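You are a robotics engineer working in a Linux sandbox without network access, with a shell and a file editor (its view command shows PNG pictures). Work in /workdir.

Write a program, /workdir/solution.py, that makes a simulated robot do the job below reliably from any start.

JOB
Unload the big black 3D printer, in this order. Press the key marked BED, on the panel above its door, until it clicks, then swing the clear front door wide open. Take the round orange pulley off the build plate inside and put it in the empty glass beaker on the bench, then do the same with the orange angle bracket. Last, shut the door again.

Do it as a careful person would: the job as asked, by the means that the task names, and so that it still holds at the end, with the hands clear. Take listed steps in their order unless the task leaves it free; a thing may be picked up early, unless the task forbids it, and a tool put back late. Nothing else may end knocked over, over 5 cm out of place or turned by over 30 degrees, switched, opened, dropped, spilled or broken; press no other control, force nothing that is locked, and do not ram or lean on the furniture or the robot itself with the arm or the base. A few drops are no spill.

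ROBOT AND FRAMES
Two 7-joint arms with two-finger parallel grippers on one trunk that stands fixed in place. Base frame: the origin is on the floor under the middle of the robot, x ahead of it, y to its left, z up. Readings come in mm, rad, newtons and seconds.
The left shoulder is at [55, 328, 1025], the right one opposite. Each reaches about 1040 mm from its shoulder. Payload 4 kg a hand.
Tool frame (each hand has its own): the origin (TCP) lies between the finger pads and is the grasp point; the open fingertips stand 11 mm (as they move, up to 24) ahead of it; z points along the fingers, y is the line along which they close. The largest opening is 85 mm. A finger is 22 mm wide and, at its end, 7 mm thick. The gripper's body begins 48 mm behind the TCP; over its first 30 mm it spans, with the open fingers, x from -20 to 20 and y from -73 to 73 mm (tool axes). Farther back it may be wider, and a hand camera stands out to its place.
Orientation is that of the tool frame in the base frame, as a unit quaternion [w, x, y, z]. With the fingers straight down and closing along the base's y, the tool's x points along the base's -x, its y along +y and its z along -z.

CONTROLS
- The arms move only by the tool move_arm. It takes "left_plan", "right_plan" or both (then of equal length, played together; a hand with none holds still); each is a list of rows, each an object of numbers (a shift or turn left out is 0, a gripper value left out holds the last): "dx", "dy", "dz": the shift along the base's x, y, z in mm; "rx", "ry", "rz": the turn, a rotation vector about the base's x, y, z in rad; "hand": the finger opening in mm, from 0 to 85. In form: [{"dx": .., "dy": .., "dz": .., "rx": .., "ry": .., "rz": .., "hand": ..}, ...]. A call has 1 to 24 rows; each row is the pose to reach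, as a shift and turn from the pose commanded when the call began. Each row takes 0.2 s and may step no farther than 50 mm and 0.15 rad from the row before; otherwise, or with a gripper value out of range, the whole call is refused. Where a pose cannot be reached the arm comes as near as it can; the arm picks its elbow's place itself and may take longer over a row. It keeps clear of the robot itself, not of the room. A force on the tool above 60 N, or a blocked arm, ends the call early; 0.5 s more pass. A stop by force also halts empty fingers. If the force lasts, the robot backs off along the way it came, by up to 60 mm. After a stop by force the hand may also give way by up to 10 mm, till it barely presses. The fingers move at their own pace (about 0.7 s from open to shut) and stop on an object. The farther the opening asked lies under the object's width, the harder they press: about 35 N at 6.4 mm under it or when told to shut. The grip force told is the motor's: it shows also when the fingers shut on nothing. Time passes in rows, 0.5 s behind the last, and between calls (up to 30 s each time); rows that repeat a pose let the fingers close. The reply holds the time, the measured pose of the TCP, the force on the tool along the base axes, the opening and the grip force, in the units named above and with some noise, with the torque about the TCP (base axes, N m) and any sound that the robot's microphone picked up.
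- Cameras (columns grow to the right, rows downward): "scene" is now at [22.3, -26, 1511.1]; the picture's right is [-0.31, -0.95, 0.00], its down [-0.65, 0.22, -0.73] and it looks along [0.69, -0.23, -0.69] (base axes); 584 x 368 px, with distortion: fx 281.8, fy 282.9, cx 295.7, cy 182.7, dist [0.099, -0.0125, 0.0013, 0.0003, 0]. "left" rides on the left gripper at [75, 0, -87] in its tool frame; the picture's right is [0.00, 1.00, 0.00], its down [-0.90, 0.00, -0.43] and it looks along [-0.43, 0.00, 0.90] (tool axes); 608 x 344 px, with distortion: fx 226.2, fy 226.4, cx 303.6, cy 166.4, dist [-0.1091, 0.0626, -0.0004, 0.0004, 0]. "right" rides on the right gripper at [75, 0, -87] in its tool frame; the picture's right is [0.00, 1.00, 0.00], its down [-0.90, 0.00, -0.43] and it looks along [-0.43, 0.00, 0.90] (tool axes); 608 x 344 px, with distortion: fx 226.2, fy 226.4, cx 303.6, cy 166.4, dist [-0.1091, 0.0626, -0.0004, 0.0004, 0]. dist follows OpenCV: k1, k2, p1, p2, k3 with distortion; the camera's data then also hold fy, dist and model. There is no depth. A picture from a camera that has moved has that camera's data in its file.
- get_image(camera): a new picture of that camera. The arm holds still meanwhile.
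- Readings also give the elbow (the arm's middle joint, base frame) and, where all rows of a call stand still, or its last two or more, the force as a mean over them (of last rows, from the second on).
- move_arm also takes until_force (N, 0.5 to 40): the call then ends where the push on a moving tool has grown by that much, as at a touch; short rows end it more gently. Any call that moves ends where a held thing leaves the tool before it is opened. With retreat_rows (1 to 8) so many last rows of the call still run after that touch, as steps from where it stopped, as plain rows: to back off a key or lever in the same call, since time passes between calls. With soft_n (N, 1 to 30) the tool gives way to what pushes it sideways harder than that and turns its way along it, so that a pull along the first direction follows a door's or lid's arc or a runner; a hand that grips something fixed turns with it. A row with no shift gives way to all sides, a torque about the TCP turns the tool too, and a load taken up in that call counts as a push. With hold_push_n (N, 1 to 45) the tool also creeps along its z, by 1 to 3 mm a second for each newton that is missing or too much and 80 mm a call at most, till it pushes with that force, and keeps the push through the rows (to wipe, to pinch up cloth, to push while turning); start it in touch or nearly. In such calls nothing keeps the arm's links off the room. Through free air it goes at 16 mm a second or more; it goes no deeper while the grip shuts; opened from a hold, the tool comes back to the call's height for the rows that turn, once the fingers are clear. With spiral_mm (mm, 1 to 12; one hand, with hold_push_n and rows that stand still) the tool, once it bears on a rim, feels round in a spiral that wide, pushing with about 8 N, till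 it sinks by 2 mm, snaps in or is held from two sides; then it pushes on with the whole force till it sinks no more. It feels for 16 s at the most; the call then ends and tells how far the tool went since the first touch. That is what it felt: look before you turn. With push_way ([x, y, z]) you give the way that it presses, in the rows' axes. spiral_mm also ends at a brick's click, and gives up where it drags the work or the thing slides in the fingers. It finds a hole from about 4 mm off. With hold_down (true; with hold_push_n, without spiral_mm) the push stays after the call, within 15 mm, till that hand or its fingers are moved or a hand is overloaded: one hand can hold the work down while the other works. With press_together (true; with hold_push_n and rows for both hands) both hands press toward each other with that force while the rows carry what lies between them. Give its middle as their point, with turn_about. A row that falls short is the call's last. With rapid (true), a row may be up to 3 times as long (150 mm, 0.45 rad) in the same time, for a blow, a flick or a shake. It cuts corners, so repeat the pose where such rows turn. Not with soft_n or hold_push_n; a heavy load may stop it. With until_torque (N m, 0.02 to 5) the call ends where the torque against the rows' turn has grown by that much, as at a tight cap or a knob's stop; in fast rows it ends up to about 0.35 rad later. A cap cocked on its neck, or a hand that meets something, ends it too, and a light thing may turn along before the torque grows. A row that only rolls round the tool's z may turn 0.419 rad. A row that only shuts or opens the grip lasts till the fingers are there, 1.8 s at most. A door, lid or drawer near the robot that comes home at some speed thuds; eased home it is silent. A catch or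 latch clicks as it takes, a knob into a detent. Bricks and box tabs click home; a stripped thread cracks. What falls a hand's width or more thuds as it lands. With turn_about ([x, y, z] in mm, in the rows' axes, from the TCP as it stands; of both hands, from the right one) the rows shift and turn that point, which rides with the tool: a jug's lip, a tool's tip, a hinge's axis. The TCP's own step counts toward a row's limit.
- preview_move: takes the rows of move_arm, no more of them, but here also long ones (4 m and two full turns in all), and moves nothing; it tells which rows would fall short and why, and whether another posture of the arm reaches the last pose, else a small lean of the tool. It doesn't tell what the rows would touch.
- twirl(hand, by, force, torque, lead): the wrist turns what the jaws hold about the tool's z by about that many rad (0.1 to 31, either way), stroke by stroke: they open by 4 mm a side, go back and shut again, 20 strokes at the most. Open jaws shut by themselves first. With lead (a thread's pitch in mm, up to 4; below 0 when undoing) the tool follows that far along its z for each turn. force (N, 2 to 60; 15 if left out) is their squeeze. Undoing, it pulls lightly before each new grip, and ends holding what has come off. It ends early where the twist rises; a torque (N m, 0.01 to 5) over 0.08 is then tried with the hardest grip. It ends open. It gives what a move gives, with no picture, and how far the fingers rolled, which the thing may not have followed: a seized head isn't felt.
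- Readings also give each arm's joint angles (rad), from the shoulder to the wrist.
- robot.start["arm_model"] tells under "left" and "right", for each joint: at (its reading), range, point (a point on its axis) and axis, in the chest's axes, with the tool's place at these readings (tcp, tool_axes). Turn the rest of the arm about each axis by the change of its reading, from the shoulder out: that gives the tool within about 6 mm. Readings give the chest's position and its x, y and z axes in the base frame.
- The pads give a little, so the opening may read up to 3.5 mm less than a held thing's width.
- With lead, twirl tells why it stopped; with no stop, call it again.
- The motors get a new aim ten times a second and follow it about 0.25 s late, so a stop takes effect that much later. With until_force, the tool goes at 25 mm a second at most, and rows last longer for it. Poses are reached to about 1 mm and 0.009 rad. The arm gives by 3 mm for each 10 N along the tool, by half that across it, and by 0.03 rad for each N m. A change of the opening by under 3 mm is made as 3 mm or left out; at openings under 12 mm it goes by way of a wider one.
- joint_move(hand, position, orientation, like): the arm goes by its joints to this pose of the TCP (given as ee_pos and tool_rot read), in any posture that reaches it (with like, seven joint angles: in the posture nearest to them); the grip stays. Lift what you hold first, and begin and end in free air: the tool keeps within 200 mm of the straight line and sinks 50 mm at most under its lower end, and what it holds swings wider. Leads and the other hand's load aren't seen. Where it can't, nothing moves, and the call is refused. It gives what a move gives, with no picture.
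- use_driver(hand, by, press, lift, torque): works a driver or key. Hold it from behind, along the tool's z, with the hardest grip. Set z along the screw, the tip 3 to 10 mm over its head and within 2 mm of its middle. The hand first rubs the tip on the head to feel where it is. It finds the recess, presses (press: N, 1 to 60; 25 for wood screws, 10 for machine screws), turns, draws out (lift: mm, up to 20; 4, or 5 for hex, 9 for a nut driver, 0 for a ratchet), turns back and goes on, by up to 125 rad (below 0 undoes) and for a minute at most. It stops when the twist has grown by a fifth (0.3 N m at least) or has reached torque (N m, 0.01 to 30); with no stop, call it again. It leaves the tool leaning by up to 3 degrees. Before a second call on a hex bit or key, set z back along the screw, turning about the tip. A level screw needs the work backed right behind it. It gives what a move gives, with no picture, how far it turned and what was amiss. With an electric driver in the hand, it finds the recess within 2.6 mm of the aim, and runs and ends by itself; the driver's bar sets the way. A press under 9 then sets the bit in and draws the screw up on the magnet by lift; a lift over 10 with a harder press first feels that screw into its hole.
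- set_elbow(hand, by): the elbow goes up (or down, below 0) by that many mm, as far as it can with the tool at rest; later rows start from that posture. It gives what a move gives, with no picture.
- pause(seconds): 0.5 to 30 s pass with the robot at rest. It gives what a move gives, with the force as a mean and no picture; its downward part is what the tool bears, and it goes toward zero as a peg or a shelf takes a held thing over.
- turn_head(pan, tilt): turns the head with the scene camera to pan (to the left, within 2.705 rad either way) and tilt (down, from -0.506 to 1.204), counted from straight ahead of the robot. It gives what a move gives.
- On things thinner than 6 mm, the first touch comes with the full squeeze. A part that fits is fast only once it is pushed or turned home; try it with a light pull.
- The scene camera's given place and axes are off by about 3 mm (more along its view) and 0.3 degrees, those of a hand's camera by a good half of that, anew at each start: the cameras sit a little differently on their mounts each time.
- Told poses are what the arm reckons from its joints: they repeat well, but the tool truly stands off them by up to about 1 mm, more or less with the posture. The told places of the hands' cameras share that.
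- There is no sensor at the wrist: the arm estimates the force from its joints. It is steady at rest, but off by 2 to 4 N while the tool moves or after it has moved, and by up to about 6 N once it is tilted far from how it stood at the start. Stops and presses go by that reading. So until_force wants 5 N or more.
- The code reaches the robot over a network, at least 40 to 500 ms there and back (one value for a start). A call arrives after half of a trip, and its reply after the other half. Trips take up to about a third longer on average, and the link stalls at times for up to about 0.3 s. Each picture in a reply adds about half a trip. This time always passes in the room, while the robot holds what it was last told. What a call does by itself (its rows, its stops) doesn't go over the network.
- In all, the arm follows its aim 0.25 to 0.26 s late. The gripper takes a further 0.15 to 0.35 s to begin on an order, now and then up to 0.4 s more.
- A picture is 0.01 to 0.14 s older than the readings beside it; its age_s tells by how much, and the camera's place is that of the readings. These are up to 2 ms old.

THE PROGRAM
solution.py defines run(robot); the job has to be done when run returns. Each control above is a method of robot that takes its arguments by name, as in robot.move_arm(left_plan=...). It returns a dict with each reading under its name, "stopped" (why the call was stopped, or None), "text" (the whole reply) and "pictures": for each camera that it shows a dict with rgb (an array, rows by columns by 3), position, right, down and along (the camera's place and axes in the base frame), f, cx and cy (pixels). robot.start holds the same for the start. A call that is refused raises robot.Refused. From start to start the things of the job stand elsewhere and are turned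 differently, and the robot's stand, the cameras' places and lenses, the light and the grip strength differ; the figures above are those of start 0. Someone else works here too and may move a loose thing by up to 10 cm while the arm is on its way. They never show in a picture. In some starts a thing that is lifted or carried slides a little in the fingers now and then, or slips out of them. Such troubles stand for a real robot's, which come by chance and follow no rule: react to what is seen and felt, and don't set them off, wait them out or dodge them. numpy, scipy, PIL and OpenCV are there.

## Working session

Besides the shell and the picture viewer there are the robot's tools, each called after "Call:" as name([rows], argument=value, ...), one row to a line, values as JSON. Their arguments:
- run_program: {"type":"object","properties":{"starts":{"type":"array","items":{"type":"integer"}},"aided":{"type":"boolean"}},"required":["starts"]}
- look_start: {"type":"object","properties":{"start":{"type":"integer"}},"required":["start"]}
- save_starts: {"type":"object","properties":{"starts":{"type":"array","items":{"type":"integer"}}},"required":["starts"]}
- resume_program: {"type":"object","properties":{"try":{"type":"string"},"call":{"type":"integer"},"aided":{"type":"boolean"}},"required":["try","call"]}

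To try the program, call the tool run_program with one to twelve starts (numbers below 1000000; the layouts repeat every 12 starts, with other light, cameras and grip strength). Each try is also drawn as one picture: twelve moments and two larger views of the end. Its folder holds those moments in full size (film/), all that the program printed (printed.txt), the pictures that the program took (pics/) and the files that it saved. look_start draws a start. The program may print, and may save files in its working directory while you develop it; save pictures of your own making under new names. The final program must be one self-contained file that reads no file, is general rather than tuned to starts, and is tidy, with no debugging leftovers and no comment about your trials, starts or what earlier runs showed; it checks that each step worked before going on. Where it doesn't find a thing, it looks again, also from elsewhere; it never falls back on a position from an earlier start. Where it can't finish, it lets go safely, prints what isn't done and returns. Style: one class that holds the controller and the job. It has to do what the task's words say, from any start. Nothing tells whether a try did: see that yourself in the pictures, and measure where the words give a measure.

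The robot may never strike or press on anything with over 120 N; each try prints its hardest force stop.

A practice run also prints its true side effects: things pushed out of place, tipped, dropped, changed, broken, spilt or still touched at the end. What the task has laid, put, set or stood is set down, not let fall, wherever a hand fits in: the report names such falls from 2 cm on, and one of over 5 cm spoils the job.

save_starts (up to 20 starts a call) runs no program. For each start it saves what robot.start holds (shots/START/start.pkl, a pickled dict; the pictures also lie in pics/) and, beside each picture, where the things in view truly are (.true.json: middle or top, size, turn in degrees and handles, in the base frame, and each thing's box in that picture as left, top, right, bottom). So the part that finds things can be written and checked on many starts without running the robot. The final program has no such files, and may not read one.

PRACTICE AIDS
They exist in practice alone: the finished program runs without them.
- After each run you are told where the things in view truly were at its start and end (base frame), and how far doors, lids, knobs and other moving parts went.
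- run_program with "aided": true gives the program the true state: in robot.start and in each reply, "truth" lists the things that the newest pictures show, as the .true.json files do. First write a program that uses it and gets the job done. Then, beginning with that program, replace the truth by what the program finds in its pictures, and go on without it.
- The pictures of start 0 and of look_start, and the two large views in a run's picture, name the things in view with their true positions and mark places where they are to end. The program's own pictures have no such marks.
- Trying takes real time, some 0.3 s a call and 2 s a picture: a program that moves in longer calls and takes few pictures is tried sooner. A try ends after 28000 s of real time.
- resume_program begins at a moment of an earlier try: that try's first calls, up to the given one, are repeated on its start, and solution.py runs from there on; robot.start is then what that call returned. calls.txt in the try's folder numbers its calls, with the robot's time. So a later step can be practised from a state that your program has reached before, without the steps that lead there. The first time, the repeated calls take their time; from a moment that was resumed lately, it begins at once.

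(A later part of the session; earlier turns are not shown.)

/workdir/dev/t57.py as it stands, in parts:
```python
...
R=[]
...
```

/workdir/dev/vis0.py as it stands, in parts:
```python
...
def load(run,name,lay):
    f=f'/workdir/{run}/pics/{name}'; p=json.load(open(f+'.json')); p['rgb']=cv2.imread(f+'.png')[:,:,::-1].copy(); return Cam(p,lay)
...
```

View /workdir/runs/051_start174/film.png

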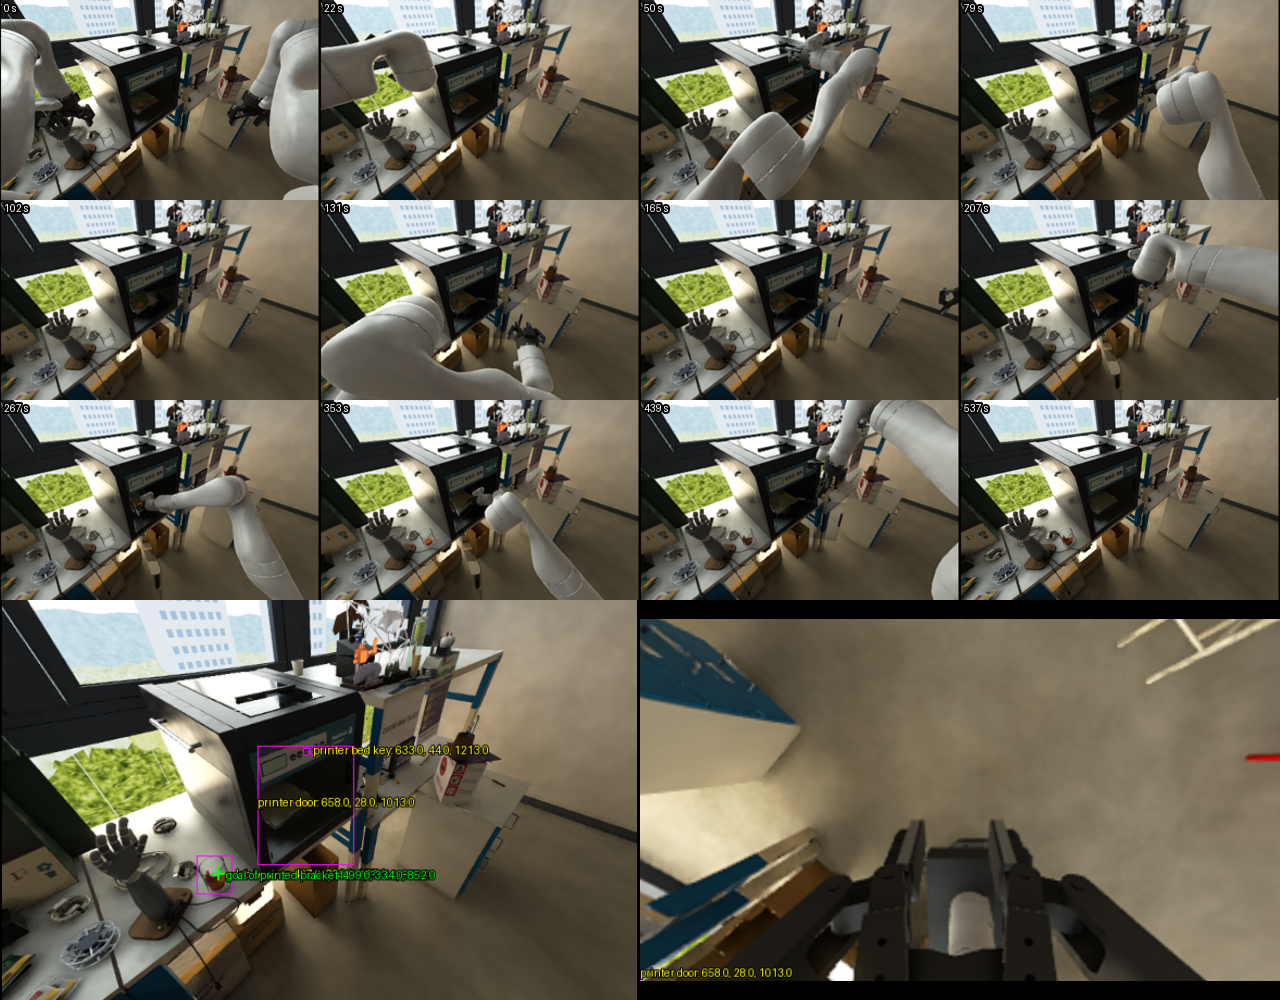

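```bash
cd /workdir/runs; cat > ../dev/endcheck.py <<'EOF'
import glob,json,cv2,numpy as np,sys,re
B={168:(633,-58),169:(845,284),170:(779,232),171:(752,300),172:(735,292),173:(800,247),174:(497,333),175:(673,233),176:(725,287),177:(465,458),178:(463,375),179:(400,445)}
tiles=[]
for s,(x,y) in B.items():
    fs=sorted(glob.glob(f'/workdir/runs/051_start{s}/pics/*.json'))
    near=[]
    for f in fs:
        j=json.load(open(f)); R=np.array([j['right'],j['down'],j['along']]); p=R@(np.array([x,y,850])-j['position'])
        u,v=j['f']*p[0]/p[2]+j['cx'],j['f']*p[1]/p[2]+j['cy']
        near.append((f,u,v,p[2],np.linalg.norm(p)))
    isn=[n[4]<300 and n[3]>0 and 'scene' not in n[0] for n in near]
    ends=[k for k in range(len(near)) if isn[k] and (k+1==len(near) or not isn[k+1])]
    row=[]
    for k in ends[-2:]:
        f,u,v,z,_=near[k]; im=cv2.imread(f.replace('.json','.png')); h=int(226*62/z)
        c=cv2.getRectSubPix(im,(2*h,2*h),(u,v)); c=cv2.resize(c,(210,210),interpolation=cv2.INTER_CUBIC)
        c=(255*(c/255)**0.7).astype('uint8'); cv2.putText(c,f'{s}',(4,18),0,.6,(0,255,255),2); row.append(c)
    tiles.append(np.hstack(row))
cv2.imwrite('/workdir/pics/end051.png',np.vstack([np.hstack(tiles[k:k+3]) for k in range(0,12,3)]))
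EOF
python3 ../dev/endcheck.py; for d in 051_*; do echo $d $(ls $d/pics/*.png | wc -l) $(grep -c . $d/calls.txt); done | head -0; head -5 051_start173/calls.txt | cut -c1-200
```

```text
1 0.1 s get_image
2 7.4 s joint_move
3 9.9 s joint_move
4 12.8 s joint_move
5 15.4 s joint_move
```

View /workdir/pics/end051.png

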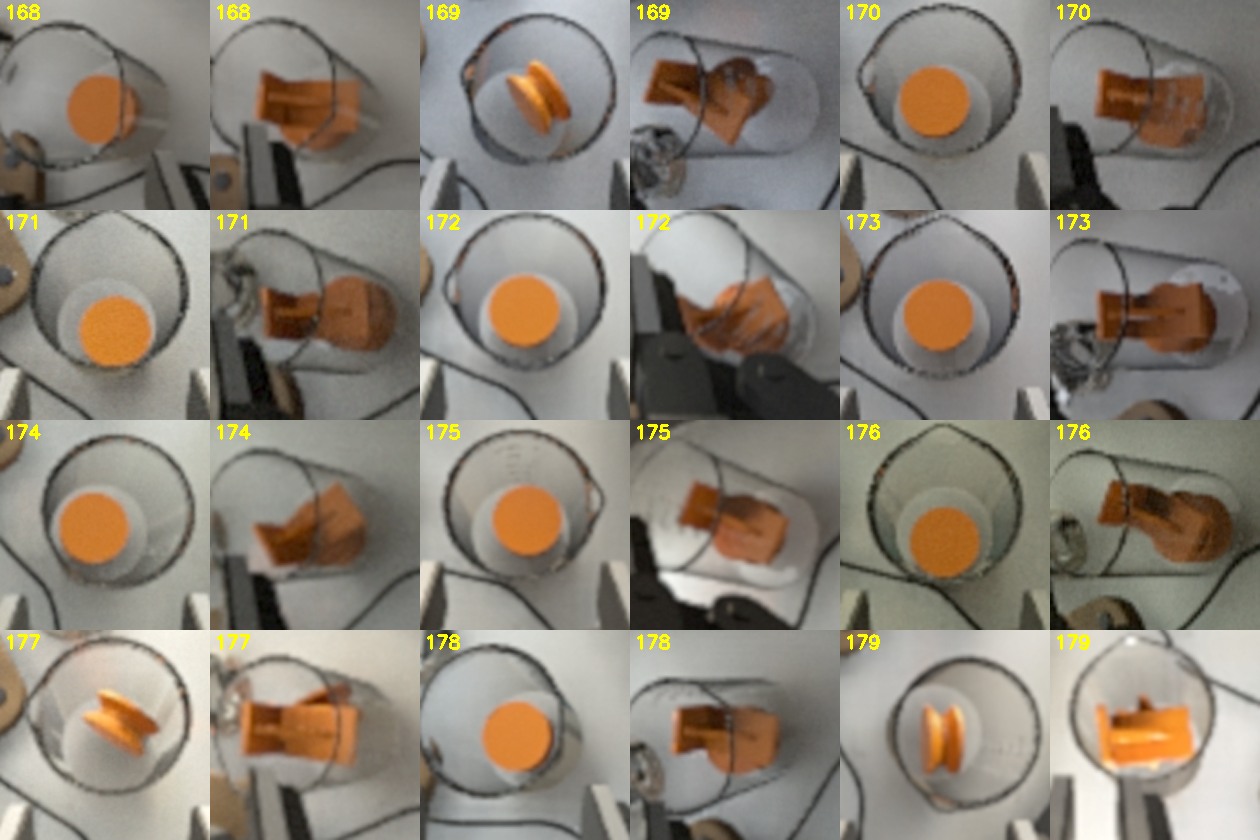

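```bash
cd /workdir/runs; cat > ../dev/seq.py <<'EOF'
import glob,cv2,numpy as np,sys
for s in (173,179):
    fs=sorted(glob.glob(f'/workdir/runs/051_start{s}/pics/*.png'))[-30:]
    t=[]
    for f in fs:
        im=cv2.resize(cv2.imread(f),(304,172),interpolation=cv2.INTER_AREA); im=(255*(im/255)**0.7).astype('uint8')
        cv2.putText(im,f.split('/')[-1][:-4],(3,15),0,.5,(0,255,255),1); t.append(im)
    cv2.imwrite(f'/workdir/pics/seq{s}.png',np.vstack([np.hstack(t[k:k+5]) for k in range(0,30,5)]))
EOF
python3 ../dev/seq.py; cmp /workdir/solution.py 051_start173/solution.py && echo same
```

```text
same
```

View /workdir/pics/seq173.png

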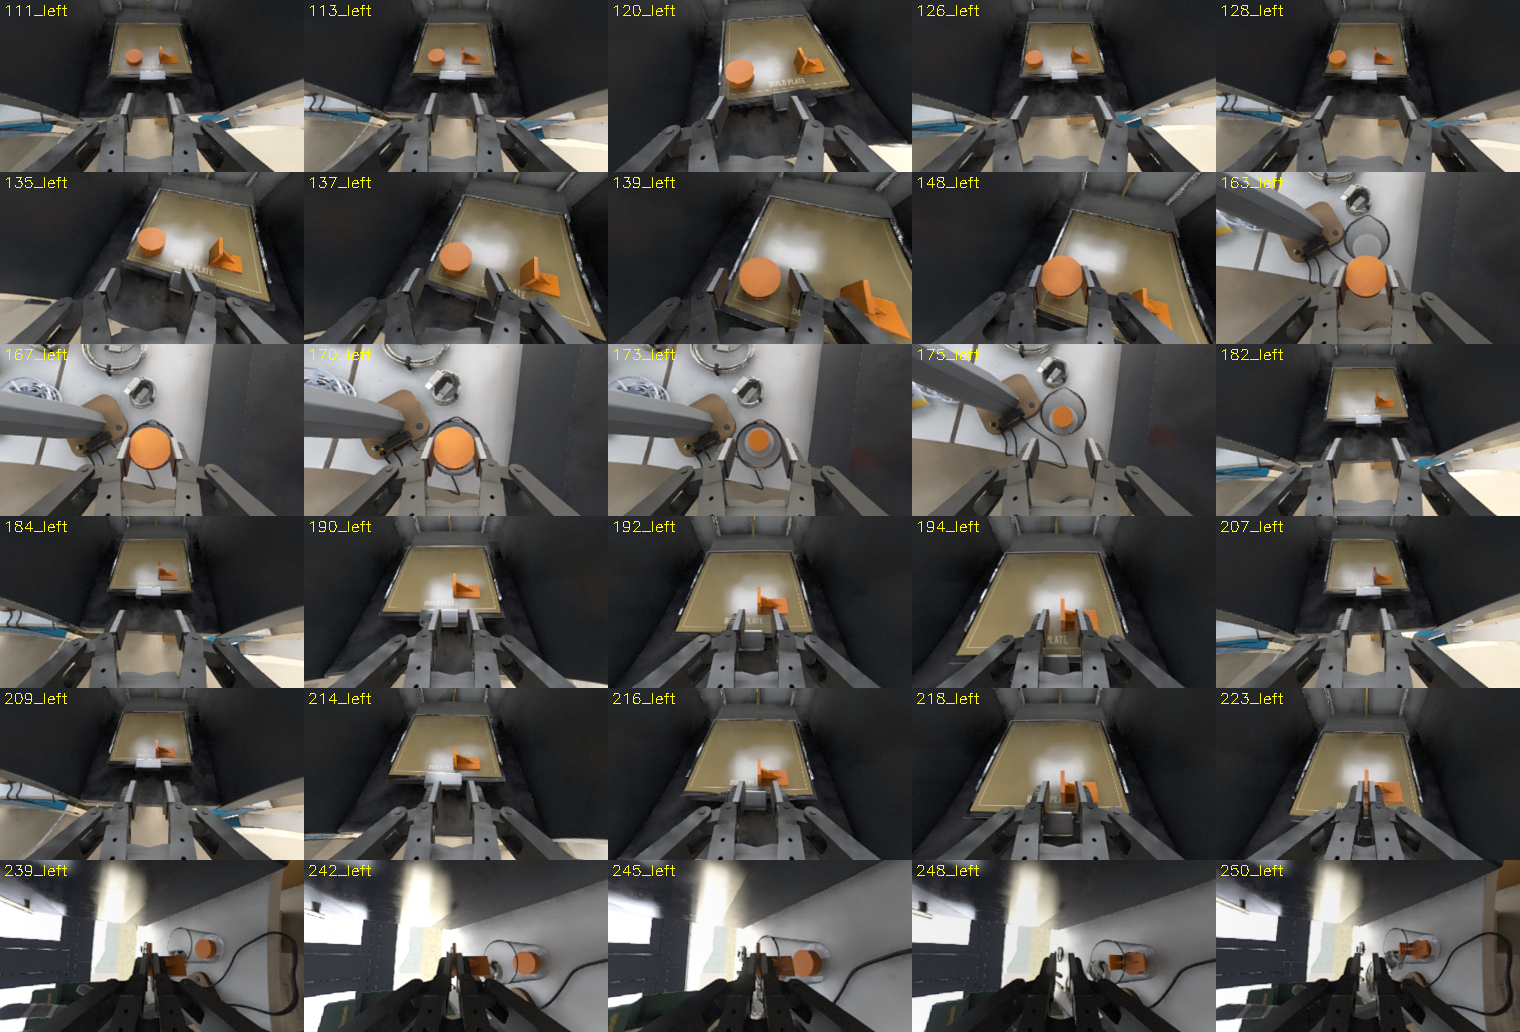

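View /workdir/pics/seq179.png

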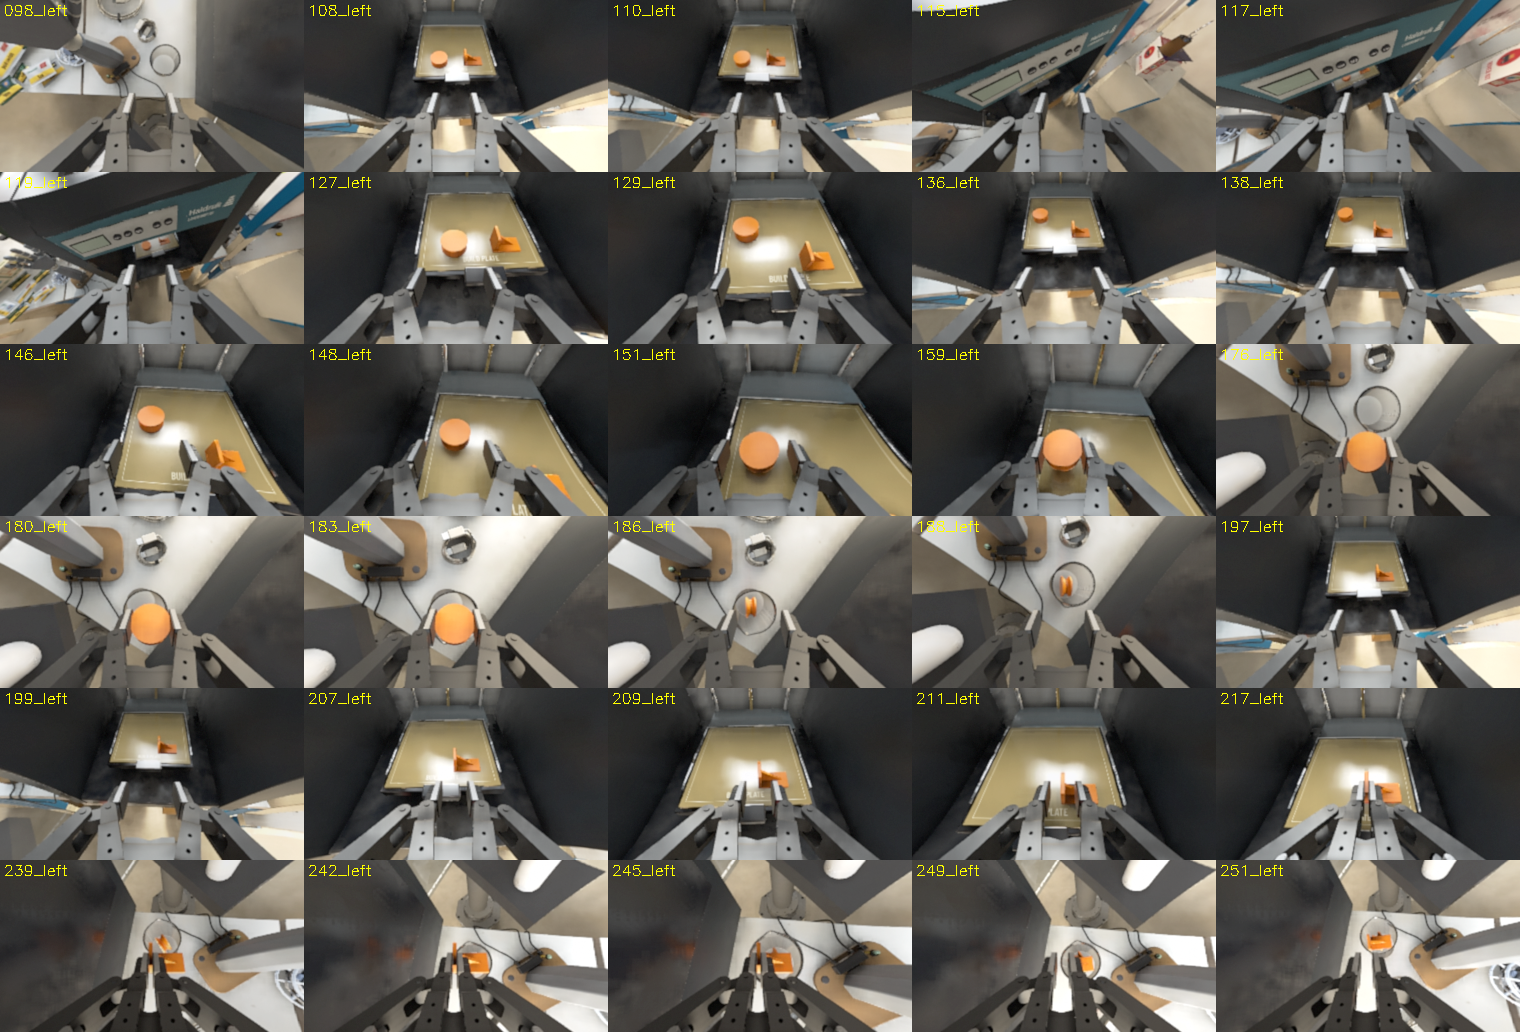

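```bash
cd /workdir/runs; sed -n '193,226p' 051_start173/calls.txt | cut -c1-120 | paste -sd'|' ; cd /workdir; grep -nE '#|"""' solution.py | grep -iE 'start [0-9]|trial|run [0-9]|debug|earlier run|tuned|layout' ; grep -nE 'print\(|import |open\(' solution.py
```

```text
193 350.9 s joint_move|194 352.9 s joint_move|195 355.8 s joint_move|196 358.0 s joint_move|197 360.3 s joint_move|198 361.7 s move_arm|199 362.5 s move_arm|200 363.9 s move_arm|201 364.0 s get_image|202 367.0 s move_arm|203 368.4 s move_arm|204 368.5 s get_image|205 373.4 s move_arm|206 374.9 s move_arm|207 375.0 s get_image|208 376.9 s move_arm|209 379.7 s move_arm|210 379.8 s get_image|211 381.8 s move_arm|212 382.0 s get_image|213 388.4 s move_arm|214 392.1 s joint_move|215 394.6 s joint_move|216 396.7 s joint_move|217 398.3 s move_arm|218 399.5 s move_arm|219 401.5 s move_arm|220 403.3 s move_arm|221 405.1 s move_arm|222 407.1 s move_arm|223 408.5 s move_arm|224 410.5 s move_arm|225 412.1 s move_arm|226 414.1 s joint_move
7:import contextlib
8:import itertools
10:import cv2
11:import numpy as np
12:from scipy import ndimage, optimize
13:from scipy.spatial.distance import cdist
14:from scipy.spatial.transform import Rotation
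1409:                    print(f"The {hand} hand keeps its part, as it can't set it down.")
1430:                print(f"Stopped, since {trouble}. Not done: {', '.join(what for what, _ in steps[k:])}.")
```

```bash
cd /workdir/runs/051_start173; paste <(grep get_image calls.txt | cut -d' ' -f1,2) <(ls pics | grep png) | tail -17 | paste -sd'|'; n=$(grep get_image calls.txt | tail -12 | head -1 | cut -d' ' -f1); sed -n "$((n-1)),$((n+14))p" calls.txt | paste -sd'|'
```

```text
156 293.0	175_left.png|158 295.3	182_left.png|160 297.8	184_left.png|172 314.9	190_left.png|174 316.1	192_left.png|178 325.1	194_left.png|180 327.4	207_left.png|182 329.8	209_left.png|187 335.5	214_left.png|201 364.0	216_left.png|204 368.5	218_left.png|207 375.0	223_left.png|210 379.8	239_left.png|212 382.0	242_left.png|	245_left.png|	248_left.png|	250_left.png
159 297.6 s move_arm|160 297.8 s get_image|161 298.7 s move_arm|162 300.7 s move_arm|163 302.8 s move_arm|164 303.4 s move_arm|165 305.4 s move_arm|166 308.6 s move_arm|167 310.9 s joint_move|168 311.8 s joint_move|169 312.7 s joint_move|170 313.9 s joint_move|171 314.8 s move_arm|172 314.9 s get_image|173 316.0 s move_arm|174 316.1 s get_image
```

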